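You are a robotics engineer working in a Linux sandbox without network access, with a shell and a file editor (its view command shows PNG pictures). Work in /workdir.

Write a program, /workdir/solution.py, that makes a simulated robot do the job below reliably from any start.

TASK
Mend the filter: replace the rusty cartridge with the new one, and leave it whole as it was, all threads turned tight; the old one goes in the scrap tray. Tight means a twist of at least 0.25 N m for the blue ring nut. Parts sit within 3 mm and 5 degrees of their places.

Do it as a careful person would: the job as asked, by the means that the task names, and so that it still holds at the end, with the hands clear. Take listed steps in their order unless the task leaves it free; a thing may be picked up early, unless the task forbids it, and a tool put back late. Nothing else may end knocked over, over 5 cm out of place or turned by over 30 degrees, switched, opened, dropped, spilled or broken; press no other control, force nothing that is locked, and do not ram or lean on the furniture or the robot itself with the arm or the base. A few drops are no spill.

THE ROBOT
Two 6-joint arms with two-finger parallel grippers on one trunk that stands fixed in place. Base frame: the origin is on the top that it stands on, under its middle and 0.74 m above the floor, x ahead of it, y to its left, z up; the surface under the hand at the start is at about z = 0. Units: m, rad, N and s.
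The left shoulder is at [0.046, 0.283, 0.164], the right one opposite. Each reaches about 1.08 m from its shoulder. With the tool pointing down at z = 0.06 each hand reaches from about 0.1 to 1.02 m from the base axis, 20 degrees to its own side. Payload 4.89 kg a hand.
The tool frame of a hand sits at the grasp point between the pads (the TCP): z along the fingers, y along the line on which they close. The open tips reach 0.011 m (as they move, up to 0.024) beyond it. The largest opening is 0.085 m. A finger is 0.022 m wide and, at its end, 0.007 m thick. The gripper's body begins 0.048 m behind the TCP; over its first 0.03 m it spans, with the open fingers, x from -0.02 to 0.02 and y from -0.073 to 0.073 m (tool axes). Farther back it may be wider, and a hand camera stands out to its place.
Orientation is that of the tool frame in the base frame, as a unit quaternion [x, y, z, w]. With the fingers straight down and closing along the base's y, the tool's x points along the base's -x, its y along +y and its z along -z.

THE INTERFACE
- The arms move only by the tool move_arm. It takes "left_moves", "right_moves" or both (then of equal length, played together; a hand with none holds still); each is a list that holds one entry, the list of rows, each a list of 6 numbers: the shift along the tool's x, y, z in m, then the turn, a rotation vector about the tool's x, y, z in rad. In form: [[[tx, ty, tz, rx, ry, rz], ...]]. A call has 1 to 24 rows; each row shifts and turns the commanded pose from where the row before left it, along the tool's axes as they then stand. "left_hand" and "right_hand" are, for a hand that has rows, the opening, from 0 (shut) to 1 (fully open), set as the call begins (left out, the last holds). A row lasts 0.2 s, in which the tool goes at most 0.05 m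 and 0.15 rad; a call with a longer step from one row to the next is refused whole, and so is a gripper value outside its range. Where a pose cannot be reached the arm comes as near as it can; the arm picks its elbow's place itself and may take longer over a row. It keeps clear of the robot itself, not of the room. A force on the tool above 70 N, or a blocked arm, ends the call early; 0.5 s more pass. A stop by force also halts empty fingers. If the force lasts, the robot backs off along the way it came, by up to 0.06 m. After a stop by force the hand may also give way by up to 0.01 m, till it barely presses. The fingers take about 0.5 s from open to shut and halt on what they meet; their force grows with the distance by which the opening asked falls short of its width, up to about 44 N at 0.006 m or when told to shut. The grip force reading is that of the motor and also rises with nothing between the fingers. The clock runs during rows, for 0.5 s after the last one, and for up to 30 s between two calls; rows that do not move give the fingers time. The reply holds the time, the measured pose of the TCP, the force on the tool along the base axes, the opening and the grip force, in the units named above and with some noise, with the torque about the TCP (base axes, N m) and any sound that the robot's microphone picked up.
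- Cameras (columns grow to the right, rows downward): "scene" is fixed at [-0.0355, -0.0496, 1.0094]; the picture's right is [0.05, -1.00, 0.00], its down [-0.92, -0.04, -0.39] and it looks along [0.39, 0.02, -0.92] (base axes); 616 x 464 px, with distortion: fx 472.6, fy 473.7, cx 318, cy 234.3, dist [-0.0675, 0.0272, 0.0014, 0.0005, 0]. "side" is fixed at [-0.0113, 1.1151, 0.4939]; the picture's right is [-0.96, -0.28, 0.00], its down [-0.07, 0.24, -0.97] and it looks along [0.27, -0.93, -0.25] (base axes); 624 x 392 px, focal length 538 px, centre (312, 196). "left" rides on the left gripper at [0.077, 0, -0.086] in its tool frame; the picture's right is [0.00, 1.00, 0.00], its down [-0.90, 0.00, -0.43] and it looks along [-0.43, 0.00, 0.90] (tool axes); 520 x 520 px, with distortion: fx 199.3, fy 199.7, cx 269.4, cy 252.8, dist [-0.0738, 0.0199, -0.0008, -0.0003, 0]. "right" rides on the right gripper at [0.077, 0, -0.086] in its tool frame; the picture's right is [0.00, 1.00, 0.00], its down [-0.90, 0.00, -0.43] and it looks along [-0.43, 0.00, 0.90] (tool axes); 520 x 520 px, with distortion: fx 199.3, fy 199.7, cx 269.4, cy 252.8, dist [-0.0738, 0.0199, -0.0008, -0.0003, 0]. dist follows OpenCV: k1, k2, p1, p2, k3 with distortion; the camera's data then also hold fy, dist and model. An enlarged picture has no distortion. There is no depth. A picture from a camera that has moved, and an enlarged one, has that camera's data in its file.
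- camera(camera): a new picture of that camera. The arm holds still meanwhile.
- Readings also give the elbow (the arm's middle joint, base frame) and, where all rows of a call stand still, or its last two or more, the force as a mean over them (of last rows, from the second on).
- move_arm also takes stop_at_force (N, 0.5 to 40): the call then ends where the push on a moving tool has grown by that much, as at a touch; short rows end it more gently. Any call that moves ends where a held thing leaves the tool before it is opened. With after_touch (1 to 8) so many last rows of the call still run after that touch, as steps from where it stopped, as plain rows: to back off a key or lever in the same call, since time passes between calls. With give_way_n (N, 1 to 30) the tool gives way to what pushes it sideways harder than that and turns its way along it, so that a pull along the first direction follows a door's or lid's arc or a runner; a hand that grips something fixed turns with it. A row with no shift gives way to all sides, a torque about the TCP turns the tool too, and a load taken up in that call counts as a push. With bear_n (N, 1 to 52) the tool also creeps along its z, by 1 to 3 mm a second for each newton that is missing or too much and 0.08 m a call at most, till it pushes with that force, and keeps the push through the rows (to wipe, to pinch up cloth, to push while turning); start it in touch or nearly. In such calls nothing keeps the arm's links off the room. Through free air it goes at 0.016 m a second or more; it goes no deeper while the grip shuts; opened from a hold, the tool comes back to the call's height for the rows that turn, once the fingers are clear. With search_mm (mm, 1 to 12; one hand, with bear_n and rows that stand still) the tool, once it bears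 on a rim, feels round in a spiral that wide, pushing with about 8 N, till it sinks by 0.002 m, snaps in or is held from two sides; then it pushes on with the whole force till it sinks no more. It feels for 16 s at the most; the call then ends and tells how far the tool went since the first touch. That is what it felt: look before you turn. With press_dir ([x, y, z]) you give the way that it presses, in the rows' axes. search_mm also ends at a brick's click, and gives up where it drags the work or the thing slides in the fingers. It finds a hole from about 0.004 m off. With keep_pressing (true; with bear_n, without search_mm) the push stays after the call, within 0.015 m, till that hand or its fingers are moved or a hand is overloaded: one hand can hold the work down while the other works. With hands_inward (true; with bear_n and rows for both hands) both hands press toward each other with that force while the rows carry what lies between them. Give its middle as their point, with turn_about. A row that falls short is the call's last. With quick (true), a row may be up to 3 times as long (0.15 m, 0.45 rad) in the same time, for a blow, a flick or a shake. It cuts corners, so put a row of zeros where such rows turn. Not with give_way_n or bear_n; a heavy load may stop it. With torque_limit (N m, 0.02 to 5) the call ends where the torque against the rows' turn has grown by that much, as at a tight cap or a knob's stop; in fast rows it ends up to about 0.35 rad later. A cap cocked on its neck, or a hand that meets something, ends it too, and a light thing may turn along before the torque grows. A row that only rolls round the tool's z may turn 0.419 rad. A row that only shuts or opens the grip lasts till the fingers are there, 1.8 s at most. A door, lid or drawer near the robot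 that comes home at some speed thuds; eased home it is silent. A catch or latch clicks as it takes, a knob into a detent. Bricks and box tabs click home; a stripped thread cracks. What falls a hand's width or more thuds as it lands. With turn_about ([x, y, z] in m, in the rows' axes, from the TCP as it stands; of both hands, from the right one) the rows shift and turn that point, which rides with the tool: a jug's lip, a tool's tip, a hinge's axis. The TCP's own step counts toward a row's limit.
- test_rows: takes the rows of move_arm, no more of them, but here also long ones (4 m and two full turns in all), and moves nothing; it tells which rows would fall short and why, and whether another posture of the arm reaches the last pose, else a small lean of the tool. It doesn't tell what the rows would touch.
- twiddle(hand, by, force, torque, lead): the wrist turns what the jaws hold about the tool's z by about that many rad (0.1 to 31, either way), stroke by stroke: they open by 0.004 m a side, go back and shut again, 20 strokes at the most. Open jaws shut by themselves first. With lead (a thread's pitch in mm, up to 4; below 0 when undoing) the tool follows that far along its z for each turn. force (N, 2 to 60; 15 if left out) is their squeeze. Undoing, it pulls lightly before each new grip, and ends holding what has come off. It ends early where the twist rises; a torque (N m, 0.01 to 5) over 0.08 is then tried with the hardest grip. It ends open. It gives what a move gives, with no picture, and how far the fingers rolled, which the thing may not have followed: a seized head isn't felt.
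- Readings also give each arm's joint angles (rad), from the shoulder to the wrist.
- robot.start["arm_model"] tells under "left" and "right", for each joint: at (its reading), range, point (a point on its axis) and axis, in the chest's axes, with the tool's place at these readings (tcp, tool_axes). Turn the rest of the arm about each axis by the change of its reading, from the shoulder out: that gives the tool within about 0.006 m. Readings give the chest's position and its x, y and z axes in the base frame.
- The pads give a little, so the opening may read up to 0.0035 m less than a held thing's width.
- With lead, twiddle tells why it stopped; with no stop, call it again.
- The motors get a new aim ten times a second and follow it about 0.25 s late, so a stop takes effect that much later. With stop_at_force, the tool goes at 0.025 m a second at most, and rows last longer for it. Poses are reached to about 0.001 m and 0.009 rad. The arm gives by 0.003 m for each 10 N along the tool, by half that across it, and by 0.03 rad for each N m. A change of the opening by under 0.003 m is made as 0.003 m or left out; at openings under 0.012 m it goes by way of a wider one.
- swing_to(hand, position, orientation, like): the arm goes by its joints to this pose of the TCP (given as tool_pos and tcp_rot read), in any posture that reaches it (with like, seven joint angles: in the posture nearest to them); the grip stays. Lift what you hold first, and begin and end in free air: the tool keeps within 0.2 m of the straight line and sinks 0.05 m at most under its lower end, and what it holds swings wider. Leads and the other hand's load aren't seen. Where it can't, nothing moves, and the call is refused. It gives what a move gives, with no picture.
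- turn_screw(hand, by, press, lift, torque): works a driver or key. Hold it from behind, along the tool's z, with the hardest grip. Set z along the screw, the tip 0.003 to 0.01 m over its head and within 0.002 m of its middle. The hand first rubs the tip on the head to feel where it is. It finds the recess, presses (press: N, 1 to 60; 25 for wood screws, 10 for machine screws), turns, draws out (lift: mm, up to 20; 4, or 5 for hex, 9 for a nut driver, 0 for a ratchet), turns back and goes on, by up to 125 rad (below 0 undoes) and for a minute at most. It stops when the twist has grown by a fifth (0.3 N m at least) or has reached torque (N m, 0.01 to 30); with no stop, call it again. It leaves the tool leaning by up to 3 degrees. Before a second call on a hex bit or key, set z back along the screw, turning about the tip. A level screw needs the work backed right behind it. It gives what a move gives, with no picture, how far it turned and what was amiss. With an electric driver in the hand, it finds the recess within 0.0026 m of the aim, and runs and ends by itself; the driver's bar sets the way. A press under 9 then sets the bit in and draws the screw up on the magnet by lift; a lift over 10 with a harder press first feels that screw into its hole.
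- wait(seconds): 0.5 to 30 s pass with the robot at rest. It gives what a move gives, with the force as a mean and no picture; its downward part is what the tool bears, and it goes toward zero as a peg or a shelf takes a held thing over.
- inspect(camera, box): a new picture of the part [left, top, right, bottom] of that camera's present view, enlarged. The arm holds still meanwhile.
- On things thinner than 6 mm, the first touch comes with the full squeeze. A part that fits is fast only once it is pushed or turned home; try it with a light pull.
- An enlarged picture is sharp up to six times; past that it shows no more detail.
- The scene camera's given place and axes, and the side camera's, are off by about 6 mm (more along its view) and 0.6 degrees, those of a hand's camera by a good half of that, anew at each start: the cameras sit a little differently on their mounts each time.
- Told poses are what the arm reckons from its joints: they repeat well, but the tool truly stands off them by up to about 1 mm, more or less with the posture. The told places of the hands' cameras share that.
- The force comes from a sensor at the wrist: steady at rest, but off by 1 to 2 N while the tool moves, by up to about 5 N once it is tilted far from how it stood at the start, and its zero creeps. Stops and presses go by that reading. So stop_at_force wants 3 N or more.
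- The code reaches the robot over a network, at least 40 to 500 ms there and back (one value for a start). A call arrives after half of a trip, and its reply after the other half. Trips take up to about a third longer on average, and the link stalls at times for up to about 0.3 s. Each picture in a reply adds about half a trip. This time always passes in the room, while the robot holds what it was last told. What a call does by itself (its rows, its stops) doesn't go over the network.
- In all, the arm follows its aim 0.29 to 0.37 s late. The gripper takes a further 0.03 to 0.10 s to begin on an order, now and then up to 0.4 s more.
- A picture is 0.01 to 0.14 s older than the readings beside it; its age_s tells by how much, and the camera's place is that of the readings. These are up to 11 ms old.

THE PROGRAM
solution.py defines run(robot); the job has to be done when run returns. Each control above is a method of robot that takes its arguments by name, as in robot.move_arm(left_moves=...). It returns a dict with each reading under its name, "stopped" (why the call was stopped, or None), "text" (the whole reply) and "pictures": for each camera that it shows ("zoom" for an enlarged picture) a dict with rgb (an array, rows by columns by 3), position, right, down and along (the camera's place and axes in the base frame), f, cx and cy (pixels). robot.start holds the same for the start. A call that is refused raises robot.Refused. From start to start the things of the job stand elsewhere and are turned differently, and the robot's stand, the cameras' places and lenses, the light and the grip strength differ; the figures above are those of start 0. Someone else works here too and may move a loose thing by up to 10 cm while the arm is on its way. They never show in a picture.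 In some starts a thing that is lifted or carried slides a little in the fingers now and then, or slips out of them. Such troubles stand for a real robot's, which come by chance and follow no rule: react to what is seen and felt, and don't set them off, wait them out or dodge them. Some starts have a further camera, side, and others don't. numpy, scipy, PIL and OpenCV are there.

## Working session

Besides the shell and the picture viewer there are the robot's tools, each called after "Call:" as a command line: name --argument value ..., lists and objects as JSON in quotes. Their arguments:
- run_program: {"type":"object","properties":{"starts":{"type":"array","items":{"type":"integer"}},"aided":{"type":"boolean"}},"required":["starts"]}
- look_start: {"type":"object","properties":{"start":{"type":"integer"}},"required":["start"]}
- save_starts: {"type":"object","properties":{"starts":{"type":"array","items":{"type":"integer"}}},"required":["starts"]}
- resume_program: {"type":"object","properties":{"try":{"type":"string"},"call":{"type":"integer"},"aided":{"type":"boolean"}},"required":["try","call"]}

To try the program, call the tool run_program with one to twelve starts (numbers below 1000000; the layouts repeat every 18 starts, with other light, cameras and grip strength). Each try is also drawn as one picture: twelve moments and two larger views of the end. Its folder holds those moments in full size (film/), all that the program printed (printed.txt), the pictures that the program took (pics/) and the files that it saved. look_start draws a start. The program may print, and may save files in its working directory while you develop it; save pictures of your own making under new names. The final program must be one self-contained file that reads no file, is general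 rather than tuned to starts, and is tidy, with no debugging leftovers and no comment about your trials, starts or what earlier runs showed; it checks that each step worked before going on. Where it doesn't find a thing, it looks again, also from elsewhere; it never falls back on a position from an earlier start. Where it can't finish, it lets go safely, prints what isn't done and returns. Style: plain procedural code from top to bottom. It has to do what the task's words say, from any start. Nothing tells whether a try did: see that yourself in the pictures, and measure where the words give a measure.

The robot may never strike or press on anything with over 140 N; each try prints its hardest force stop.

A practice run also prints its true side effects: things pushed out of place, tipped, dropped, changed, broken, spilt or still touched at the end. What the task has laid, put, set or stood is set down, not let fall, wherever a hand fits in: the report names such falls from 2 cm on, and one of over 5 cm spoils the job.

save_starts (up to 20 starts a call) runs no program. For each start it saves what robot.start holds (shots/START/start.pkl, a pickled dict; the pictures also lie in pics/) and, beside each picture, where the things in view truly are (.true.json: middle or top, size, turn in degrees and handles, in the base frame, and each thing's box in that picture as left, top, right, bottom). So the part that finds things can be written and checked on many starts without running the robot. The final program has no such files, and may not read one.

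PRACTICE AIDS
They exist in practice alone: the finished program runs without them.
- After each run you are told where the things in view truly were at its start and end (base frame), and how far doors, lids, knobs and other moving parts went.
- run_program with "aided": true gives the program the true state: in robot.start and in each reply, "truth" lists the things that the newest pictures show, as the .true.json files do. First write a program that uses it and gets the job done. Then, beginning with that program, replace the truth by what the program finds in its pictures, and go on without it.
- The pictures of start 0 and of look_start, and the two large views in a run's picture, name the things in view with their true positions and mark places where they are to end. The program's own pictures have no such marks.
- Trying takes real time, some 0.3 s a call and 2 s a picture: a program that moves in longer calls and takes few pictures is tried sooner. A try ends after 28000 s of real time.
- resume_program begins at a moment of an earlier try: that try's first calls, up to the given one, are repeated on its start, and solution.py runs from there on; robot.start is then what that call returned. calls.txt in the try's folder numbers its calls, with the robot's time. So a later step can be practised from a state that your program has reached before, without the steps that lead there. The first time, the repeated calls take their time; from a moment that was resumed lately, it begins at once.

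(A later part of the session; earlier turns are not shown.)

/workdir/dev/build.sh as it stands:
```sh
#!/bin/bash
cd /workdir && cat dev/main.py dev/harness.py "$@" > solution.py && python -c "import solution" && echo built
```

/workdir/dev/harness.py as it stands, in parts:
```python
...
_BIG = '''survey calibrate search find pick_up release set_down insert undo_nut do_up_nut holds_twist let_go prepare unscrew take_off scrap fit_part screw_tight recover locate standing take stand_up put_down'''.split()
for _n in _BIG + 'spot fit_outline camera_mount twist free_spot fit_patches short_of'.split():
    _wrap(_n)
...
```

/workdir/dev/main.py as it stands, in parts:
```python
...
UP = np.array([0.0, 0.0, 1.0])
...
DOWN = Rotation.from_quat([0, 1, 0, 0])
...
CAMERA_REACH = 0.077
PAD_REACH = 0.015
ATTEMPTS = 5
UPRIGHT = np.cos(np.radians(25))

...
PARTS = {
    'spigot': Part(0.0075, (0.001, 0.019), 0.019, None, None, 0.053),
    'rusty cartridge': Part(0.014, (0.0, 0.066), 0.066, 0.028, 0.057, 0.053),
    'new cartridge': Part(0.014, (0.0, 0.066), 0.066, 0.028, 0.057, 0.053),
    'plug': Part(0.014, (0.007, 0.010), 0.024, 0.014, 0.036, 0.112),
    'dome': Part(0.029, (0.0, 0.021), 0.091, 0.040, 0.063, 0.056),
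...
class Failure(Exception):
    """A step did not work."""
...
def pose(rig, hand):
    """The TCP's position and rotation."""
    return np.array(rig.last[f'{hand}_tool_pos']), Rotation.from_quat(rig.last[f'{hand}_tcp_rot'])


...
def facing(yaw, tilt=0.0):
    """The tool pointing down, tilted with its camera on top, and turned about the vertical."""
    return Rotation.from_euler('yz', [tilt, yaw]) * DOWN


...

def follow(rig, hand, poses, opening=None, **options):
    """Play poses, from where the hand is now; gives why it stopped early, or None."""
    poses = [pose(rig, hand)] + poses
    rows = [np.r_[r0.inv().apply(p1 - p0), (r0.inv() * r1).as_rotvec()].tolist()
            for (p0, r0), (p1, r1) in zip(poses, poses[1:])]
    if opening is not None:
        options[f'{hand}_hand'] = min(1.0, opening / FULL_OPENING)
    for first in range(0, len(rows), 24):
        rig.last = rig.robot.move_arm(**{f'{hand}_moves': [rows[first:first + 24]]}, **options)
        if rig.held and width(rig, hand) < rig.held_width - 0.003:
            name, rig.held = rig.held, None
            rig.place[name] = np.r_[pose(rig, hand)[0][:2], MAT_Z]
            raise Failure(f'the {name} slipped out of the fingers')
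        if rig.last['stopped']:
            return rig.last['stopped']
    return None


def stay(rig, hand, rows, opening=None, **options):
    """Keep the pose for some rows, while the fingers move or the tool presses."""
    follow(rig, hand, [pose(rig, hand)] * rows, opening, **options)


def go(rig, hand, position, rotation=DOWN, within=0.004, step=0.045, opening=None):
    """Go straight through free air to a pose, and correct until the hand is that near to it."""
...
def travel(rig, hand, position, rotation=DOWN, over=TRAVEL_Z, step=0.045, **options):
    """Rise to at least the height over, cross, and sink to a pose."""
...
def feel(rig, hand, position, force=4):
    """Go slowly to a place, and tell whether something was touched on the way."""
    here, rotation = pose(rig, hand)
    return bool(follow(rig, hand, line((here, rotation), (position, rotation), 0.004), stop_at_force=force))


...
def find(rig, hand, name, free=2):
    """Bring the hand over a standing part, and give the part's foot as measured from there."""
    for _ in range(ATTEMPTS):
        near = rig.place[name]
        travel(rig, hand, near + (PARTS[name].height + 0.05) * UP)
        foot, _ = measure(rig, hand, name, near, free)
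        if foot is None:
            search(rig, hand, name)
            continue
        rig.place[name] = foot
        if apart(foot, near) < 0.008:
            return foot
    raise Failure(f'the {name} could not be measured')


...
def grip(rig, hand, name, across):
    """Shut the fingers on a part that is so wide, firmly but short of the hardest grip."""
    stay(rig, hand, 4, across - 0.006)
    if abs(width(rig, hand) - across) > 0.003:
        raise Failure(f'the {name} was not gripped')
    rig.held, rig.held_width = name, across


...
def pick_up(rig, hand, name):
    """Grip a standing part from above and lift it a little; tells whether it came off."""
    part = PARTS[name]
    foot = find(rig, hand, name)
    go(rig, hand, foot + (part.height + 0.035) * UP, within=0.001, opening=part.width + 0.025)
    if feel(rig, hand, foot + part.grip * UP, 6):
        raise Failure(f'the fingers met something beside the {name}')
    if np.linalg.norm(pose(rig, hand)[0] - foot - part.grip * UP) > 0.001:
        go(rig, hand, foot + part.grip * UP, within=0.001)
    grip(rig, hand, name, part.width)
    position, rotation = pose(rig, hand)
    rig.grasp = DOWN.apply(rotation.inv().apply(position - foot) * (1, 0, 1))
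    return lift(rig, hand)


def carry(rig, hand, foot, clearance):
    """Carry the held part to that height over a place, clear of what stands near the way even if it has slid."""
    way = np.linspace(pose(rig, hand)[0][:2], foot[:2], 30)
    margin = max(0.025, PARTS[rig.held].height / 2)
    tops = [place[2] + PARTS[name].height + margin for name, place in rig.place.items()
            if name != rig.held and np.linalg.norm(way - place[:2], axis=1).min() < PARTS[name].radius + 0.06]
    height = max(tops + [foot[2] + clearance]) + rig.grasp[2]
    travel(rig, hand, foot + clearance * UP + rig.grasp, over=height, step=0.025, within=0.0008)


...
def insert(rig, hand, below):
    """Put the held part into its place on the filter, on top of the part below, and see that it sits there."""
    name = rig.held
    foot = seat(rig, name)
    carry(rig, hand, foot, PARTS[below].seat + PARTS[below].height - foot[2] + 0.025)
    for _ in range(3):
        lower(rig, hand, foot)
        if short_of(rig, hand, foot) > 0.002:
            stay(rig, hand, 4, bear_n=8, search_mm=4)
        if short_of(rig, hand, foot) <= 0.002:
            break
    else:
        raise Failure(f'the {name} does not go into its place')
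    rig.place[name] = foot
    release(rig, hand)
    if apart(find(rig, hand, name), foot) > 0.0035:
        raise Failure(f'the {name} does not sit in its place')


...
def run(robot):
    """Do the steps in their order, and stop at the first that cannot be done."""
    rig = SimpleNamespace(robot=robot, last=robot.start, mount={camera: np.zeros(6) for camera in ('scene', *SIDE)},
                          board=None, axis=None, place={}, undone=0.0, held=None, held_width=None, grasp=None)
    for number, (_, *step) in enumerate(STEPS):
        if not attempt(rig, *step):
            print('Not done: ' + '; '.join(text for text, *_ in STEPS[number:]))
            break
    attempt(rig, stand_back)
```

```bash
cd /workdir; python - <<'E'
p='dev/main.py'
s=open(p).read()
def rep(a,b):
    global s
    assert s.count(a)==1,(s.count(a),a)
    s=s.replace(a,b)
rep('''def follow(rig, hand, poses, opening=None, **options):
    """Play poses, from where the hand is now; gives why it stopped early, or None."""
    poses = [pose(rig, hand)] + poses
    rows = [np.r_[r0.inv().apply(p1 - p0), (r0.inv() * r1).as_rotvec()].tolist()
            for (p0, r0), (p1, r1) in zip(poses, poses[1:])]
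''','''def rows_through(rig, hand, poses):
    """The rows that take the hand through poses, from where it is now."""
    poses = [pose(rig, hand)] + poses
    return [np.r_[r0.inv().apply(p1 - p0), (r0.inv() * r1).as_rotvec()].tolist()
            for (p0, r0), (p1, r1) in zip(poses, poses[1:])]


def least_tilt(rig, hand, position):
    """The most upright rotation with which the hand gets down to a place; near the shoulder it has to lean."""
    for tilt in GRIP_TILTS:
        rotation = facing(0.0, tilt)
        rows = rows_through(rig, hand, [(position + 0.05 * UP, rotation), (position, rotation)])
        if 'fall short' not in rig.robot.test_rows(**{f'{hand}_moves': [rows]})['text']:
            return rotation
    raise Failure(f'the {hand} hand cannot get down to {np.round(position, 3)}')


def follow(rig, hand, poses, opening=None, **options):
    """Play poses; gives why it stopped early, or None."""
    rows = rows_through(rig, hand, poses)
''')
rep("PAD_REACH = 0.015\n","PAD_REACH = 0.015\nGRIP_TILTS = np.radians([0, 15, 28])\n")
rep('''    go(rig, hand, foot + (part.height + 0.035) * UP, within=0.001, opening=part.width + 0.025)
    if feel(rig, hand, foot + part.grip * UP, 6):
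        raise Failure(f'the fingers met something beside the {name}')
    if np.linalg.norm(pose(rig, hand)[0] - foot - part.grip * UP) > 0.001:
        go(rig, hand, foot + part.grip * UP, within=0.001)
    grip(rig, hand, name, part.width)
    position, rotation = pose(rig, hand)
    rig.grasp = DOWN.apply(rotation.inv().apply(position - foot) * (1, 0, 1))
''','''    pinch = foot + (part.grip - PAD_REACH) * UP
    rig.lean = least_tilt(rig, hand, pinch)
    goal = pinch - rig.lean.apply([0, 0, PAD_REACH])
    go(rig, hand, goal + (part.height - part.grip + 0.035) * UP, rig.lean, within=0.001, opening=part.width + 0.025)
    if feel(rig, hand, goal, 6):
        raise Failure(f'the fingers met something beside the {name}')
    if np.linalg.norm(pose(rig, hand)[0] - goal) > 0.001:
        go(rig, hand, goal, rig.lean, within=0.001)
    grip(rig, hand, name, part.width)
    position, rotation = pose(rig, hand)
    rig.grasp = rig.lean.apply(rotation.inv().apply(position - foot) * (1, 0, 1))
''')
rep("travel(rig, hand, foot + clearance * UP + rig.grasp, over=height,","travel(rig, hand, foot + clearance * UP + rig.grasp, rig.lean, over=height,")
rep("stay(rig, hand, 4, bear_n=8, search_mm=4)","stay(rig, hand, 4, bear_n=8, search_mm=4, press_dir=rig.lean.inv().apply(-UP).tolist())")
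rep("travel(rig, hand, near + (PARTS[name].height + 0.05) * UP)","travel(rig, hand, near + (PARTS[name].height + 0.05) * UP, within=0.05)")
rep('''                          board=None, axis=None, place={}, undone=0.0, held=None, held_width=None, grasp=None)''',
'''                          board=None, axis=None, place={}, undone=0.0,
                          held=None, held_width=None, grasp=None, lean=DOWN)''')
open(p,'w').write(s)
E
sed -i "s/'spot fit_outline camera_mount/'least_tilt spot fit_outline camera_mount/" dev/harness.py
cat > dev/force3.py <<'E'


# ---- dev: in some starts take the new cartridge with the greatest tilt
_run3 = run
def run(robot):
    global GRIP_TILTS
    k = int(1e4 * robot.start['right_tool_pos'][0]) % 2
    global least_tilt
    plain = least_tilt
    def forced(rig, hand, position):
        out = plain(rig, hand, position)
        return facing(0.0, GRIP_TILTS[1 + k]) if hand == 'left' and position[1] < 0.255 else out
    least_tilt = forced
    _run3(robot)
E
dev/build.sh dev/force3.py
```

```text
built
```

Call:
run_program --starts '[303,321,87,80,81,82,83,84]' --aided true

```text
start 303: the program ran to its end; ended at 996 s after 561 calls; force stops 0; side effects: none; picture: runs/033_start303/film.png
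truly, at the start (base frame, m): new cartridge middle [0.226, 0.263, 0.045], turned -131.0 degrees; red end plug middle [0.3, 0.005, 0.124], turned -90.0 degrees; clear filter dome middle [0.3, 0.005, 0.1], turned -90.0 degrees; blue ring nut middle [0.3, 0.005, 0.058], turned -90.0 degrees; rusty cartridge middle [0.3, 0.005, 0.086], turned -90.0 degrees; scrap tray top [0.305, -0.22, 0.016], turned -90.0 degrees; water filter leaflet middle [0.622, 0.005, 0.133], turned -90.0 degrees; scrap tray middle [0.305, -0.22, 0.027], turned -90.0 degrees; water filter work board middle [0.35, 0.005, 0.011], turned -90.0 degrees; brass filter head middle [0.3, 0.005, 0.042], turned -90.0 degrees
truly, at the end (base frame, m): new cartridge middle [0.3, 0.004, 0.086], turned -134.0 degrees; red end plug middle [0.3, 0.004, 0.124], turned -92.0 degrees; clear filter dome middle [0.3, 0.004, 0.1], turned -87.0 degrees; blue ring nut middle [0.301, 0.004, 0.058], turned 57.0 degrees; rusty cartridge middle [0.311, -0.22, 0.049], turned -82.0 degrees; scrap tray top [0.306, -0.22, 0.016], turned -90.0 degrees; scrap tray middle [0.306, -0.22, 0.027], turned -90.0 degrees

start 321: the program ran to its end; ended at 693 s after 337 calls; force stops 0; side effects: none; picture: runs/033_start321/film.png
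truly, at the start (base frame, m): new cartridge middle [0.226, 0.263, 0.045], turned -131.0 degrees; red end plug middle [0.3, 0.005, 0.124], turned -90.0 degrees; clear filter dome middle [0.3, 0.005, 0.1], turned -90.0 degrees; blue ring nut middle [0.3, 0.005, 0.058], turned -90.0 degrees; rusty cartridge middle [0.3, 0.005, 0.086], turned -90.0 degrees; scrap tray top [0.305, -0.22, 0.016], turned -90.0 degrees; water filter leaflet middle [0.622, 0.005, 0.133], turned -90.0 degrees; scrap tray middle [0.305, -0.22, 0.027], turned -90.0 degrees; water filter work board middle [0.35, 0.005, 0.011], turned -90.0 degrees; brass filter head middle [0.3, 0.005, 0.042], turned -90.0 degrees
truly, at the end (base frame, m): new cartridge middle [0.3, 0.006, 0.086], turned -135.0 degrees; red end plug middle [0.299, 0.005, 0.124], turned -90.0 degrees; clear filter dome middle [0.3, 0.005, 0.1], turned -90.0 degrees; blue ring nut middle [0.3, 0.005, 0.058], turned 67.0 degrees; rusty cartridge middle [0.312, -0.219, 0.049], turned -88.0 degrees; scrap tray top [0.305, -0.22, 0.016], turned -90.0 degrees; scrap tray middle [0.305, -0.22, 0.027], turned -90.0 degrees
truly, parts that move: boot dryer key slides from 0 (shut) to 4 (open) mm: -0 at the start, -0 to -0 on the way, -0 at the end

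start 87: the program ran to its end; ended at 649 s after 342 calls; force stops 0; side effects: none; picture: runs/033_start87/film.png
truly, at the start (base frame, m): new cartridge middle [0.226, 0.263, 0.045], turned -131.0 degrees; red end plug middle [0.3, 0.005, 0.124], turned -90.0 degrees; clear filter dome middle [0.3, 0.005, 0.1], turned -90.0 degrees; blue ring nut middle [0.3, 0.005, 0.058], turned -90.0 degrees; rusty cartridge middle [0.3, 0.005, 0.086], turned -90.0 degrees; scrap tray top [0.305, -0.22, 0.016], turned -90.0 degrees; water filter leaflet middle [0.622, 0.005, 0.133], turned -90.0 degrees; scrap tray middle [0.305, -0.22, 0.027], turned -90.0 degrees
truly, at the end (base frame, m): new cartridge middle [0.299, 0.005, 0.086], turned -135.0 degrees; red end plug middle [0.299, 0.005, 0.124], turned -91.0 degrees; clear filter dome middle [0.3, 0.005, 0.1], turned -92.0 degrees; blue ring nut middle [0.3, 0.005, 0.058], turned 45.0 degrees; rusty cartridge middle [0.315, -0.222, 0.049], turned -82.0 degrees; scrap tray top [0.305, -0.22, 0.016], turned -90.0 degrees; scrap tray middle [0.305, -0.22, 0.027], turned -90.0 degrees; boot dryer key middle [0.636, 0.74, 0.19], slid to -0.0 (shut 0.0, open 0.004)
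truly, parts that move: boot dryer key slides from 0 (shut) to 4 (open) mm: -0 at the start, -0 to -0 on the way, -0 at the end

start 80: the program ran to its end; ended at 709 s after 343 calls; force stops 0; side effects: none; picture: runs/033_start80/film.png
truly, at the start (base frame, m): new cartridge middle [0.253, 0.215, 0.045], turned -162.0 degrees; red end plug middle [0.3, 0.005, 0.124], turned -90.0 degrees; clear filter dome middle [0.3, 0.005, 0.1], turned -90.0 degrees; blue ring nut middle [0.3, 0.005, 0.058], turned -90.0 degrees; rusty cartridge middle [0.3, 0.005, 0.086], turned -90.0 degrees; scrap tray top [0.305, -0.22, 0.016], turned -90.0 degrees; water filter leaflet middle [0.628, 0.023, 0.133], turned -90.0 degrees; scrap tray middle [0.305, -0.22, 0.027], turned -90.0 degrees
truly, at the end (base frame, m): new cartridge middle [0.3, 0.006, 0.086], turned -166.0 degrees; red end plug middle [0.301, 0.005, 0.124], turned -91.0 degrees; clear filter dome middle [0.301, 0.005, 0.099], turned -89.0 degrees; blue ring nut middle [0.3, 0.005, 0.058], turned 39.0 degrees; rusty cartridge middle [0.315, -0.221, 0.049], turned -89.0 degrees; scrap tray top [0.305, -0.22, 0.016], turned -90.0 degrees; scrap tray middle [0.305, -0.22, 0.027], turned -90.0 degrees
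truly, parts that move: boot dryer key slides from 0 (shut) to 4 (open) mm: -0 at the start, -0 to -0 on the way, -0 at the end

start 81: the program ran to its end; ended at 719 s after 340 calls; force stops 0; side effects: none; picture: runs/033_start81/film.png
truly, at the start (base frame, m): new cartridge middle [0.218, 0.222, 0.045], turned 131.0 degrees; red end plug middle [0.3, 0.005, 0.124], turned -90.0 degrees; clear filter dome middle [0.3, 0.005, 0.1], turned -90.0 degrees; blue ring nut middle [0.3, 0.005, 0.058], turned -90.0 degrees; rusty cartridge middle [0.3, 0.005, 0.086], turned -90.0 degrees; scrap tray top [0.305, -0.22, 0.016], turned -90.0 degrees; water filter leaflet middle [0.631, 0.007, 0.133], turned -89.0 degrees; scrap tray middle [0.305, -0.22, 0.027], turned -90.0 degrees
truly, at the end (base frame, m): new cartridge middle [0.3, 0.005, 0.086], turned 131.0 degrees; red end plug middle [0.299, 0.005, 0.124], turned -91.0 degrees; clear filter dome middle [0.299, 0.004, 0.099], turned -90.0 degrees; blue ring nut middle [0.3, 0.005, 0.058], turned 40.0 degrees; rusty cartridge middle [0.316, -0.222, 0.049], turned -89.0 degrees; scrap tray top [0.305, -0.22, 0.016], turned -90.0 degrees; scrap tray middle [0.305, -0.22, 0.027], turned -90.0 degrees; boot dryer key middle [0.636, 0.74, 0.19], slid to -0.0 (shut 0.0, open 0.004)
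truly, parts that move: boot dryer key slides from 0 (shut) to 4 (open) mm: -0 at the start, -0 to -0 on the way, -0 at the end

start 82: the program ran to its end; ended at 633 s after 334 calls; force stops 0; side effects: none; picture: runs/033_start82/film.png
truly, at the start (base frame, m): new cartridge middle [0.263, 0.248, 0.045], turned -66.0 degrees; red end plug middle [0.3, 0.055, 0.124], turned -90.0 degrees; clear filter dome middle [0.3, 0.055, 0.1], turned -90.0 degrees; blue ring nut middle [0.3, 0.055, 0.058], turned -90.0 degrees; rusty cartridge middle [0.3, 0.055, 0.086], turned -90.0 degrees; scrap tray top [0.305, -0.17, 0.016], turned -90.0 degrees; water filter leaflet middle [0.622, 0.055, 0.133], turned -90.0 degrees; scrap tray middle [0.305, -0.17, 0.027], turned -90.0 degrees; water filter work board middle [0.35, 0.055, 0.011], turned -90.0 degrees; brass filter head middle [0.3, 0.055, 0.042], turned -90.0 degrees
truly, at the end (base frame, m): new cartridge middle [0.3, 0.055, 0.086], turned -70.0 degrees; red end plug middle [0.3, 0.055, 0.124], turned -91.0 degrees; clear filter dome middle [0.3, 0.055, 0.1], turned -102.0 degrees; blue ring nut middle [0.3, 0.055, 0.058], turned 44.0 degrees; rusty cartridge middle [0.314, -0.169, 0.049], turned -89.0 degrees; scrap tray top [0.305, -0.17, 0.016], turned -90.0 degrees; scrap tray middle [0.305, -0.17, 0.027], turned -90.0 degrees

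start 83: the program ran to its end; ended at 636 s after 334 calls; force stops 0; side effects: none; picture: runs/033_start83/film.png
truly, at the start (base frame, m): new cartridge middle [0.245, 0.198, 0.045], turned 157.0 degrees; red end plug middle [0.3, 0.005, 0.124], turned -90.0 degrees; clear filter dome middle [0.3, 0.005, 0.1], turned -90.0 degrees; blue ring nut middle [0.3, 0.005, 0.058], turned -90.0 degrees; rusty cartridge middle [0.3, 0.005, 0.086], turned -90.0 degrees; scrap tray top [0.305, -0.22, 0.016], turned -90.0 degrees; water filter leaflet middle [0.622, 0.005, 0.133], turned -90.0 degrees; scrap tray middle [0.305, -0.22, 0.027], turned -90.0 degrees; water filter work board middle [0.35, 0.005, 0.011], turned -90.0 degrees; brass filter head middle [0.3, 0.005, 0.042], turned -90.0 degrees
truly, at the end (base frame, m): new cartridge middle [0.299, 0.005, 0.086], turned 155.0 degrees; red end plug middle [0.299, 0.005, 0.124], turned -91.0 degrees; clear filter dome middle [0.3, 0.005, 0.099], turned -91.0 degrees; blue ring nut middle [0.3, 0.005, 0.058], turned 44.0 degrees; rusty cartridge middle [0.315, -0.221, 0.049], turned -88.0 degrees; scrap tray top [0.305, -0.22, 0.016], turned -90.0 degrees; scrap tray middle [0.305, -0.22, 0.027], turned -90.0 degrees

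start 84: the program ran to its end; ended at 661 s after 327 calls; force stops 0; side effects: none; picture: runs/033_start84/film.png
truly, at the start (base frame, m): new cartridge middle [0.263, 0.178, 0.045], turned -99.0 degrees; red end plug middle [0.3, 0.005, 0.124], turned -90.0 degrees; clear filter dome middle [0.3, 0.005, 0.1], turned -90.0 degrees; blue ring nut middle [0.3, 0.005, 0.058], turned -90.0 degrees; rusty cartridge middle [0.3, 0.005, 0.086], turned -90.0 degrees; scrap tray top [0.305, -0.22, 0.016], turned -90.0 degrees; water filter leaflet middle [0.628, -0.012, 0.133], turned -89.0 degrees; scrap tray middle [0.305, -0.22, 0.027], turned -90.0 degrees
truly, at the end (base frame, m): new cartridge middle [0.3, 0.005, 0.086], turned -103.0 degrees; red end plug middle [0.3, 0.005, 0.124], turned -91.0 degrees; clear filter dome middle [0.301, 0.005, 0.1], turned -92.0 degrees; blue ring nut middle [0.3, 0.005, 0.058], turned 52.0 degrees; rusty cartridge middle [0.315, -0.222, 0.049], turned -89.0 degrees; scrap tray top [0.305, -0.22, 0.016], turned -90.0 degrees; scrap tray middle [0.305, -0.22, 0.027], turned -90.0 degrees
truly, parts that move: boot dryer key slides from 0 (shut) to 4 (open) mm: -0 at the start, -0 to -0 on the way, -0 at the end
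```

```bash
cd /workdir; ls runs | tail -15; grep -E 'twist|torque_limit' runs/033_start303/log.txt | cut -c1-220 | head -80
```

```text
031_start317
031_start318
031_start319
031_start320
031_start321
031_start322
032_start321
033_start303
033_start321
033_start80
033_start81
033_start82
033_start83
033_start84
033_start87
    #247 t486 r 16 [0.3064 0.0080 0.0786] R[0.2 45.4 34.9] F [-7.8 0.8 0.9] Tz 0.01 w 0.0588 gf 24.2 {'torque_limit': 0.4} 
    #248 t490 r 16 [0.3071 0.0018 0.0787] R[0.5 45.3 -14.6] F [-4.6 6.3 1.0] Tz -0.14 w 0.0588 gf 25.1 {'torque_limit': 0.4} 
    #249 t494 r 16 [0.3047 -0.0013 0.0781] R[0.2 45.3 -56.6] F [1.4 1.3 1.3] Tz 0.15 w 0.0588 gf 24.7 {'torque_limit': 0.4} ['stopped in row 14 (right hand): the torque grew by the amount asked; the commanded pose is now
    > holds_twist 
      = twist  -> 0.2600
      = twist  -> 0.2900
      = twist  -> 0.2900
      = twist  -> 0.3000
      = twist  -> 0.2600
      = twist  -> 0.2600
      = twist  -> 0.2900
      = twist  -> 0.2900
      = twist  -> 0.2600
      = twist  -> 0.2600
      = twist  -> 0.2600
      = twist  -> 0.2100
      = twist  -> 0.2400
      = twist  -> 0.2400
    = holds_twist  -> False
    #284 t546 r 16 [0.3054 0.0074 0.0770] R[0.3 45.0 35.4] F [-6.5 -0.6 0.2] Tz -0.01 w 0.0593 gf 24.7 {'torque_limit': 0.4} 
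    #285 t550 r 16 [0.3066 0.0030 0.0767] R[0.0 45.1 -15.2] F [-5.9 1.0 1.6] Tz -0.08 w 0.0593 gf 24.2 {'torque_limit': 0.4} 
    #286 t555 r 16 [0.3039 -0.0006 0.0763] R[0.1 45.2 -62.2] F [0.4 0.3 1.2] Tz 0.27 w 0.0593 gf 25.1 {'torque_limit': 0.4} ['stopped in row 15 (right hand): the torque grew by the amount asked; the commanded pose is now
    > holds_twist 
      = twist  -> 0.2500
      = twist  -> 0.2700
      = twist  -> 0.3400
      = twist  -> 0.3200
      = twist  -> 0.2900
      = twist  -> 0.3500
      = twist  -> 0.3000
      = twist  -> 0.2900
      = twist  -> 0.2800
      = twist  -> 0.2900
      = twist  -> 0.3300
      = twist  -> 0.2700
      = twist  -> 0.2500
      = twist  -> 0.2400
    = holds_twist  -> False
    #321 t606 r 16 [0.3050 0.0078 0.0765] R[-0.4 45.0 34.8] F [-6.0 2.5 1.1] Tz 0.03 w 0.0583 gf 25.2 {'torque_limit': 0.4} 
    #322 t610 r 16 [0.3062 0.0030 0.0763] R[-0.4 45.4 -15.2] F [-5.0 3.5 5.0] Tz -0.13 w 0.0583 gf 24.7 {'torque_limit': 0.4} 
    #323 t615 r 16 [0.3043 -0.0006 0.0758] R[-0.4 45.5 -57.3] F [1.9 0.9 1.5] Tz 0.23 w 0.0583 gf 24.0 {'torque_limit': 0.4} ['stopped in row 14 (right hand): the torque grew by the amount asked; the commanded pose is no
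    > holds_twist 
      = twist  -> 0.2100
      = twist  -> 0.3500
      = twist  -> 0.3400
      = twist  -> 0.3400
      = twist  -> 0.3100
      = twist  -> 0.2600
      = twist  -> 0.3100
      = twist  -> 0.2600
      = twist  -> 0.2600
      = twist  -> 0.3100
      = twist  -> 0.2800
      = twist  -> 0.2800
      = twist  -> 0.2300
      = twist  -> 0.2300
    = holds_twist  -> False
    #358 t666 r 16 [0.3052 0.0077 0.0751] R[-0.3 44.8 34.8] F [-7.1 -0.6 1.0] Tz 0.0 w 0.0588 gf 24.1 {'torque_limit': 0.4} 
    #359 t671 r 16 [0.3062 0.0028 0.0745] R[-0.8 45.1 -15.8] F [-4.7 3.9 1.4] Tz -0.11 w 0.0588 gf 25.0 {'torque_limit': 0.4} 
    #360 t676 r 16 [0.3037 -0.0008 0.0741] R[-0.8 45.4 -65.1] F [2.6 0.8 1.9] Tz 0.34 w 0.0588 gf 24.2 {'torque_limit': 0.4} ['stopped in row 16 (right hand): the torque grew by the amount asked; the commanded pose is no
    > holds_twist 
      = twist  -> 0.2300
      = twist  -> 0.3200
      = twist  -> 0.3400
      = twist  -> 0.2800
      = twist  -> 0.3100
      = twist  -> 0.2900
      = twist  -> 0.3100
      = twist  -> 0.2400
      = twist  -> 0.2200
      = twist  -> 0.2900
      = twist  -> 0.2200
      = twist  -> 0.2200
      = twist  -> 0.1900
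      = twist  -> 0.1800
    = holds_twist  -> False
    #395 t728 r 16 [0.3050 0.0073 0.0741] R[-0.3 45.4 35.0] F [-6.9 -0.4 0.9] Tz -0.03 w 0.0583 gf 24.3 {'torque_limit': 0.4} 
    #396 t733 r 16 [0.3062 0.0028 0.0738] R[-0.1 45.8 -15.0] F [-7.0 5.4 2.9] Tz -0.11 w 0.0583 gf 24.8 {'torque_limit': 0.4} 
    #397 t737 r 16 [0.3041 -0.0004 0.0733] R[0.1 45.6 -55.1] F [1.3 0.6 1.7] Tz 0.23 w 0.0583 gf 24.4 {'torque_limit': 0.4} ['stopped in row 13 (right hand): the torque grew by the amount asked; the commanded pose is now
    > holds_twist 
```

```bash
cd /workdir; wc -l dev/main.py; sed -n 1,420p dev/main.py
```

```text
1102 dev/main.py
"""Mend the water filter: swap the rusty cartridge for the new one and close the filter tight."""
from collections import namedtuple
from types import SimpleNamespace

import cv2
import numpy as np
from scipy.optimize import least_squares
from scipy.spatial.transform import Rotation

UP = np.array([0.0, 0.0, 1.0])
COMPASS = Rotation.from_euler('z', np.arange(32)[:, None] * np.pi / 16).apply([1, 0, 0])
DOWN = Rotation.from_quat([0, 1, 0, 0])
FULL_OPENING = 0.085
CAMERA_REACH = 0.077
PAD_REACH = 0.015
GRIP_TILTS = np.radians([0, 15, 28])
ATTEMPTS = 5
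UPRIGHT = np.cos(np.radians(25))

FILTER_RADIUS = 0.055
MAT_Z = 0.012
TRAY_FLOOR_Z = 0.016
TRAVEL_Z = 0.19
HIGH_Z = 0.25
SIDE = {'left': 1, 'right': -1}
REST = {hand: np.array([0.38, 0.42 * side, 0.35]) for hand, side in SIDE.items()}
OVERVIEW = np.array([0.42, 0.0, 0.38])

# Heights count from a part's foot. band is the cylinder whose outline is measured, grip the TCP's
# height on the part, and seat the foot's height on the filter. The dome goes by the nut that hangs on it.
Part = namedtuple('Part', 'radius band height width grip seat')
PARTS = {
    'spigot': Part(0.0075, (0.001, 0.019), 0.019, None, None, 0.053),
    'rusty cartridge': Part(0.014, (0.0, 0.066), 0.066, 0.028, 0.057, 0.053),
    'new cartridge': Part(0.014, (0.0, 0.066), 0.066, 0.028, 0.057, 0.053),
    'plug': Part(0.014, (0.007, 0.010), 0.024, 0.014, 0.036, 0.112),
    'dome': Part(0.029, (0.0, 0.021), 0.091, 0.040, 0.063, 0.056),
    'nut': Part(0.029, (0.0, 0.021), 0.097, 0.058, 0.015, 0.048),
    'tray': Part(0.075, (0.0, 0.018), 0.030, None, None, None),
}

# For a part that has fallen: the circles (radius, height) round its coloured body, the least half
# thickness of that body in a picture, and the height and the width at which the fingers take it.
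Shape = namedtuple('Shape', 'rims core pinch width')
SHAPES = {
    'rusty cartridge': Shape(((0.0135, 0.004), (0.0135, 0.062)), 0.007, 0.045, 0.028),
    'new cartridge': Shape(((0.014, 0.0), (0.014, 0.066)), 0.007, 0.045, 0.028),
    'plug': Shape(((0.0065, 0.0), (0.013, 0.007), (0.013, 0.010), (0.006, 0.024)), 0.003, 0.0085, 0.028),
    'dome': Shape(((0.029, 0.0), (0.029, 0.021)), 0.002, 0.077, 0.040),
}

# Places on the mat, from the filter's axis: where parts wait, and where a hand has room to lie level.
PARKING = {'dome': (0.13, -0.12), 'plug': (0.14, 0.035), 'rusty cartridge': (0.0, -0.14), 'new cartridge': (0.0, 0.15)}
RIGHTING = {'left': (0.12, 0.24), 'right': (0.14, -0.26)}

# First and last hue, and least saturation.
COLOURS = {'green': (95, 200, 0.07), 'blue': (205, 255, 0.33), 'red': (315, 10, 0.2), 'orange': (10, 38, 0.5),
           'brown': (5, 42, 0.2), 'brass': (25, 100, 0.25)}
# Least and greatest logarithm of red by green, blue by green, and green, each against the mat's.
TINTS = {
    'rusty cartridge': ((0.62, -0.44, -3), (0.9, -0.15, -0.45)),
    'new cartridge': ((0.11, -0.08, -0.6), (0.35, 0.13, 3)),
    'plug': ((0.85, -0.15, -3), (3, 3, 3)),
    'dome': ((-3, 0.45, -3), (0.3, 3, 3)),
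    'clear plastic': ((-3, 0.07, -3), (0.3, 3, 3)),
}

PITCH = 0.002
THREAD_TURNS = 4.0
NUT_TILT = np.radians(45)
NUT_PINCH = 0.010
STROKE = np.radians([-65, 85])
TWIST = 0.5


class Failure(Exception):
    """A step did not work."""


# Pictures

def project(pic, points):
    """Pixels at which a picture shows points of the base frame."""
    rel = np.asarray(points) - pic['position']
    depth = np.maximum(rel @ pic['along'], 1e-3)
    x, y = rel @ pic['right'] / depth, rel @ pic['down'] / depth
    if 'dist' in pic:
        k1, k2, p1, p2, k3 = pic['dist']
        r2 = x * x + y * y
        scale = 1 + r2 * (k1 + r2 * (k2 + r2 * k3))
        x, y = (x * scale + 2 * p1 * x * y + p2 * (r2 + 2 * x * x),
                y * scale + p1 * (r2 + 2 * y * y) + 2 * p2 * x * y)
    return np.stack([pic['cx'] + pic['f'] * x, pic['cy'] + pic.get('fy', pic['f']) * y], -1)


def sample(image, pixels):
    """Interpolated values of an image at a two-dimensional array of pixels; zero outside."""
    return cv2.remap(image, np.clip(pixels, -1e4, 1e4).astype(np.float32), None, cv2.INTER_LINEAR)


def remounted(pic, mount):
    """The picture with its camera shifted and turned, in the camera's own axes."""
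    axes = np.column_stack([pic['right'], pic['down'], pic['along']])
    right, down, along = (axes @ Rotation.from_rotvec(mount[3:]).as_matrix()).T
    return dict(pic, position=pic['position'] + axes @ mount[:3], right=right, down=down, along=along)


def plan_view(pic, centre, half, step):
    """The picture redrawn on a level grid round a point, and the grid's points."""
    ticks = np.arange(-half, half + step / 2, step)
    x, y = np.meshgrid(ticks, ticks, indexing='ij')
    points = np.stack([x, y, np.zeros_like(x)], -1) + centre
    return sample(pic['rgb'], project(pic, points)), points


def colour_mask(rgb, colour):
    """The pixels that have one of COLOURS."""
    hue, saturation, value = cv2.split(cv2.cvtColor(rgb.astype(np.float32) / 255, cv2.COLOR_RGB2HSV))
    first, last, palest = COLOURS[colour]
    return ((hue - first) % 360 <= (last - first) % 360) & (saturation > palest) & (value > 0.1)


def tint(rgb):
    """Each pixel's colour against the mat's, in the terms of TINTS, which the light hardly changes."""
    green = colour_mask(rgb, 'green')
    mat = np.median(rgb[green], axis=0) if green.any() else 255
    r, g, b = np.moveaxis(np.log((cv2.GaussianBlur(rgb, (0, 0), 0.7) + 1.0) / mat), 2, 0)
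    return np.dstack([r - g, b - g, g])


def ring_kernel(inner, outer, step):
    """A ring between two radii, in cells of a plan view."""
    ticks = np.arange(-np.ceil(outer / step), np.ceil(outer / step) + 1) * step
    distance = np.hypot(*np.meshgrid(ticks, ticks))
    return ((distance >= inner) & (distance <= outer)).astype(np.uint8)


def ring_mean(image, inner, outer, step):
    """For each cell of a plan view, the mean of the image over a ring round it."""
    kernel = ring_kernel(inner, outer, step)
    return cv2.filter2D(image.astype(np.float32), -1, kernel / kernel.sum(), borderType=cv2.BORDER_CONSTANT)


def largest_patch(mask, core, step):
    """The largest patch of a plan view's mask that is at least twice core thick."""
    mask = cv2.morphologyEx(mask.astype(np.uint8), cv2.MORPH_CLOSE, ring_kernel(0, 0.002, step))
    thick = cv2.morphologyEx(mask, cv2.MORPH_OPEN, ring_kernel(0, core, step))
    count, labels, stats, _ = cv2.connectedComponentsWithStats(thick)
    if count > 1:
        thick[labels != 1 + np.argmax(stats[1:, cv2.CC_STAT_AREA])] = 0
    return cv2.dilate(thick, ring_kernel(0, 0.003, step)) & mask > 0


def likeness(rgb, name, step):
    """How much each cell of a plan view looks like the middle of a part, about 1 at best."""
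    if name in ('nut', 'dome'):
        blue = colour_mask(rgb, 'blue')
        return ring_mean(blue, 0.022, 0.028, step) - ring_mean(blue, 0.036, 0.042, step)
    if name == 'plug':
        red = colour_mask(rgb, 'red')
        return ring_mean(red, 0, 0.013, step) - ring_mean(red, 0.017, 0.023, step)
    if name == 'spigot':
        brass = colour_mask(rgb, 'brass')
        return ring_mean(brass, 0.012, 0.018, step) - ring_mean(brass, 0, 0.007, step)
    if name == 'tray':
        orange = colour_mask(rgb, 'orange')
        return ring_mean(orange, 0.03, 0.066, step) - ring_mean(orange, 0.085, 0.095, step)
    brown = ring_mean(colour_mask(rgb, 'brown'), 0.009, 0.013, step)
    if name == 'rusty cartridge':
        ring = cv2.erode(rgb[..., 0], ring_kernel(0.0105, 0.012, step)).astype(np.float32)
        return 2 * brown * (ring - ring_mean(rgb[..., 0], 0, 0.006, step)) / (ring + 30)
    white = rgb.min(axis=2)
    ring = ring_mean(white, 0.009, 0.013, step)
    beside = np.maximum(ring_mean(white, 0, 0.006, step), ring_mean(white, 0.016, 0.021, step))
    return 2 * (1 - brown) * (ring - beside) / (ring + 30)


def spot(pic, name, near, half, step, board=None):
    """The likeliest place of a standing part's foot within half of near, and its likeness."""
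    rise = PARTS[name].band[1] * UP
    rgb, points = plan_view(pic, near + rise, half + PARTS[name].radius + 0.02, step)
    score = likeness(rgb, name, step) * (np.abs(points - near - rise).max(axis=2) <= half)
    if board is not None:
        score = score * (board_margin(board, points) > 0)
    best = np.unravel_index(np.argmax(score), score.shape)
    return points[best] - rise, score[best]


def board_margin(board, points):
    """How far points lie inside the board, which is given by its four corners."""
    rel = points[..., :2] - board.mean(axis=0)
    sides = board[1:3] - board[0:2]
    lengths = np.linalg.norm(sides, axis=1)
    return (lengths / 2 - np.abs(rel @ sides.T) / lengths).min(axis=-1)


def find_board(pic):
    """The corners of the green work board, or None if the picture does not show it whole."""
    rgb, points = plan_view(pic, np.array([0.35, 0.0, MAT_Z]), 0.6, 0.004)
    green = points[largest_patch(colour_mask(rgb, 'green'), 0.006, 0.004)]
    if len(green) == 0:
        return None
    box = cv2.minAreaRect(green[:, :2].astype(np.float32))
    return cv2.boxPoints(box) if np.allclose(sorted(box[1]), (0.32, 0.70), rtol=0.2) else None


def patch(pic, board, colour, core, near, half, step):
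    """The points, level with near and within half of it, at which a picture shows a thing of that tint; or None."""
    rgb, points = plan_view(pic, near, half, step)
    least, greatest = TINTS[colour]
    tints = tint(rgb)
    mask = ((tints > least) & (tints < greatest)).all(axis=2) & (board_margin(board, points) > 0.005)
    seen = points[largest_patch(mask, core, step)]
    return seen if len(seen) * step ** 2 > 16 * core ** 2 else None


def fit_patches(views, name, near):
    """The foot and the axis with which a part, resting on the mat if it can, fills its patches in all views."""
    compass = COMPASS[:, :2].T
    middle = np.mean([height for _, height in SHAPES[name].rims])
    rims = np.vstack([radius * COMPASS + (height - middle) * UP for radius, height in SHAPES[name].rims])
    extents = [(project(pic, seen) @ compass).max(axis=0) for pic, seen in views]

    def misses(unknown):
        points = unknown[:3] + Rotation.from_rotvec(np.r_[unknown[3:], 0]).apply(rims)
        errors = [[4 * min(points[:, 2].min() - MAT_Z, 0.005)]]
        for (pic, _), extent in zip(views, extents):
            distance = (near - pic['position']) @ pic['along']
            errors.append(((project(pic, points) @ compass).max(axis=0) - extent) * distance / pic['f'])
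        return np.concatenate(errors)

    fits = [least_squares(misses, np.r_[near, lean * way], loss='soft_l1', f_scale=0.001, x_scale='jac', max_nfev=60)
            for lean in (0.4, 1.6, 2.7) for way in compass.T[::4]]
    best = min(fits, key=lambda fit: fit.cost).x
    axis = Rotation.from_rotvec(np.r_[best[3:], 0]).apply(UP)
    return best[:3] - middle * axis, axis


def edge_image(rgb, name):
    """An image in which the part's outline stands out."""
    r, g, b = cv2.split(cv2.GaussianBlur(rgb.astype(np.float32), (0, 0), 1.5))
    total = r + g + b + 30
    if name in ('nut', 'dome'):
        return (b - r) / total
    if name == 'plug':
        return (r - 2 * g + b) / total
    return cv2.merge([0.2 * np.log(total), (r - g) / total, (b - g) / total])


def outline(eye, name, foot):
    """Points on the outline of a standing part's band as seen from eye, and the outline's direction there."""
    radius, (bottom, top) = PARTS[name].radius, PARTS[name].band
    angles = np.linspace(0, 2 * np.pi, 90, endpoint=False)
    out = np.column_stack([np.cos(angles), np.sin(angles), np.zeros(90)])
    along = np.cross(UP, out)
    near = out @ (eye - foot) > radius
    points = foot + radius * out + np.where(near, bottom, top)[:, None] * UP
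    for i in np.flatnonzero(near != np.roll(near, 1)):
        heights = np.arange(bottom + 0.002, top, 0.002)[:, None]
        points = np.vstack([points, foot + radius * out[i] + heights * UP])
        along = np.vstack([along, np.tile(-UP if near[i] else UP, (len(heights), 1))])
    return points, along


def trace(pic, image, points, along, reach):
    """The clear edges within reach (m) of outline points: those points, their edges' pixels and normals."""
    pixels = project(pic, points)
    tangent = project(pic, points + 1e-4 * along) - pixels
    normals = np.column_stack([-tangent[:, 1], tangent[:, 0]]) / np.linalg.norm(tangent, axis=1)[:, None]
    per_metre = pic['f'] / np.mean((points - pic['position']) @ pic['along'])
    offsets = np.linspace(-1, 1, 41)
    rays = pixels[:, None] + offsets[:, None] * reach * per_metre * normals[:, None]
    gap = 0.0004 * per_metre * normals[:, None]
    step = sample(image, rays - gap) - sample(image, rays + gap)
    strength = np.linalg.norm(step, axis=2) if step.ndim == 3 else step
    best = np.argmax(strength * (1 - 0.4 * offsets ** 2), axis=1)
    rows = np.arange(len(points))
    inside = ((rays > 3) & (rays < np.array(image.shape[1::-1]) - 4)).all(axis=(1, 2))
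    clear = inside & (strength[rows, best] > 0.025) & (np.abs(offsets[best]) < 1)
    return points[clear], rays[rows, best][clear], normals[clear] / per_metre


def fit_outline(pic, name, foot, free):
    """Shift a standing part onto the picture's edges; gives its foot and the share of its outline that fits.

    free is 2 for a shift along x and y, and 3 for one along z as well.
    """
    image = edge_image(pic['rgb'], name)
    ways = np.eye(3)[:free]
    for reach in (0.003, 0.0015, 0.001):
        points, along = outline(pic['position'], name, foot)
        seen, edges, normals = trace(pic, image, points, along, reach)
        if len(seen) < 12:
            return foot, 0.0

        def misses(shift):
            return ((project(pic, seen + shift @ ways) - edges) * normals).sum(axis=1)

        best = least_squares(misses, np.zeros(free), loss='cauchy', f_scale=0.0004, x_scale='jac')
        foot = foot + best.x @ ways
    return foot, np.sum(np.abs(best.fun) < 0.0007) / len(points)


def camera_mount(views, name, foot):
    """The correction of a hand camera's mount under which its views agree on a part's place.

    Gives the correction, that place, and the misfit that is left, in units of the expected error.
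    """
    rise = PARTS[name].band[1] * UP

    def misses(unknown):
        mount, point = unknown[:6], np.r_[unknown[6:], foot[2]] + rise
        errors = [mount[:3] / 0.004, mount[3:] / 0.006]
        for pic, seen in views:
            moved = remounted(pic, mount)
            distance = np.linalg.norm(seen + rise - pic['position'])
            errors.append((project(moved, point) - project(pic, seen + rise)) * distance / pic['f'] / 0.0002)
            errors.append([(np.linalg.norm(point - moved['position']) - distance) / 0.002])
        return np.concatenate(errors)

    best = least_squares(misses, np.r_[np.zeros(6), foot[:2]], x_scale=1e-3)
    return best.x[:6], np.r_[best.x[6:], foot[2]], np.sqrt(np.mean(best.fun ** 2))


# Moves

def pose(rig, hand):
    """The TCP's position and rotation."""
    return np.array(rig.last[f'{hand}_tool_pos']), Rotation.from_quat(rig.last[f'{hand}_tcp_rot'])


def width(rig, hand):
    """The opening between the pads."""
    return rig.last[f'{hand}_gripper_width']


def apart(one, other):
    """The level distance between two points."""
    return np.linalg.norm(one[:2] - other[:2])


def facing(yaw, tilt=0.0):
    """The tool pointing down, tilted with its camera on top, and turned about the vertical."""
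    return Rotation.from_euler('yz', [tilt, yaw]) * DOWN


def line(start, end, step):
    """Poses along the straight way between two poses, the last one twice so that the arm catches up."""
    shift, turn = end[0] - start[0], (start[1].inv() * end[1]).as_rotvec()
    count = int(np.ceil(max(np.linalg.norm(shift) / step, np.linalg.norm(turn) / 0.14, 1)))
    shares = np.arange(1, count + 1) / count
    return [(start[0] + shift * s, start[1] * Rotation.from_rotvec(turn * s)) for s in shares] + [end]


def rows_through(rig, hand, poses):
    """The rows that take the hand through poses, from where it is now."""
    poses = [pose(rig, hand)] + poses
    return [np.r_[r0.inv().apply(p1 - p0), (r0.inv() * r1).as_rotvec()].tolist()
            for (p0, r0), (p1, r1) in zip(poses, poses[1:])]


def least_tilt(rig, hand, position):
    """The most upright rotation with which the hand gets down to a place; near the shoulder it has to lean."""
    for tilt in GRIP_TILTS:
        rotation = facing(0.0, tilt)
        rows = rows_through(rig, hand, [(position + 0.05 * UP, rotation), (position, rotation)])
        if 'fall short' not in rig.robot.test_rows(**{f'{hand}_moves': [rows]})['text']:
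            return rotation
    raise Failure(f'the {hand} hand cannot get down to {np.round(position, 3)}')


def follow(rig, hand, poses, opening=None, **options):
    """Play poses; gives why it stopped early, or None."""
    rows = rows_through(rig, hand, poses)
    if opening is not None:
        options[f'{hand}_hand'] = min(1.0, opening / FULL_OPENING)
    for first in range(0, len(rows), 24):
        rig.last = rig.robot.move_arm(**{f'{hand}_moves': [rows[first:first + 24]]}, **options)
        if rig.held and width(rig, hand) < rig.held_width - 0.003:
            name, rig.held = rig.held, None
            rig.place[name] = np.r_[pose(rig, hand)[0][:2], MAT_Z]
            raise Failure(f'the {name} slipped out of the fingers')
        if rig.last['stopped']:
            return rig.last['stopped']
    return None


def stay(rig, hand, rows, opening=None, **options):
    """Keep the pose for some rows, while the fingers move or the tool presses."""
    follow(rig, hand, [pose(rig, hand)] * rows, opening, **options)


def go(rig, hand, position, rotation=DOWN, within=0.004, step=0.045, opening=None):
    """Go straight through free air to a pose, and correct until the hand is that near to it."""
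    for _ in range(4):
        stopped = follow(rig, hand, line(pose(rig, hand), (position, rotation), step), opening)
        if stopped:
            raise Failure(f'the {hand} hand was stopped: {stopped}')
        miss = np.linalg.norm(pose(rig, hand)[0] - position)
        if miss < within:
            return
    if miss > 0.005:
        raise Failure(f'the {hand} hand cannot reach {np.round(position, 3)}')


def travel(rig, hand, position, rotation=DOWN, over=TRAVEL_Z, step=0.045, **options):
    """Rise to at least the height over, cross, and sink to a pose."""
    here, turned = pose(rig, hand)
    if apart(here, position) > 0.015 or (turned.inv() * rotation).magnitude() > 0.1:
        height = max(here[2], position[2], over)
        if height > here[2] + 0.005:
            go(rig, hand, np.r_[here[:2], height], turned, 0.03, step)
        if (turned.inv() * rotation).magnitude() > 1.7:
            unwind(rig, hand)
        if height > position[2] + 0.005:
            go(rig, hand, np.r_[position[:2], height], rotation, 0.03, step)
    go(rig, hand, position, rotation, step=step, **options)


def yaw_of(rig, hand):
```

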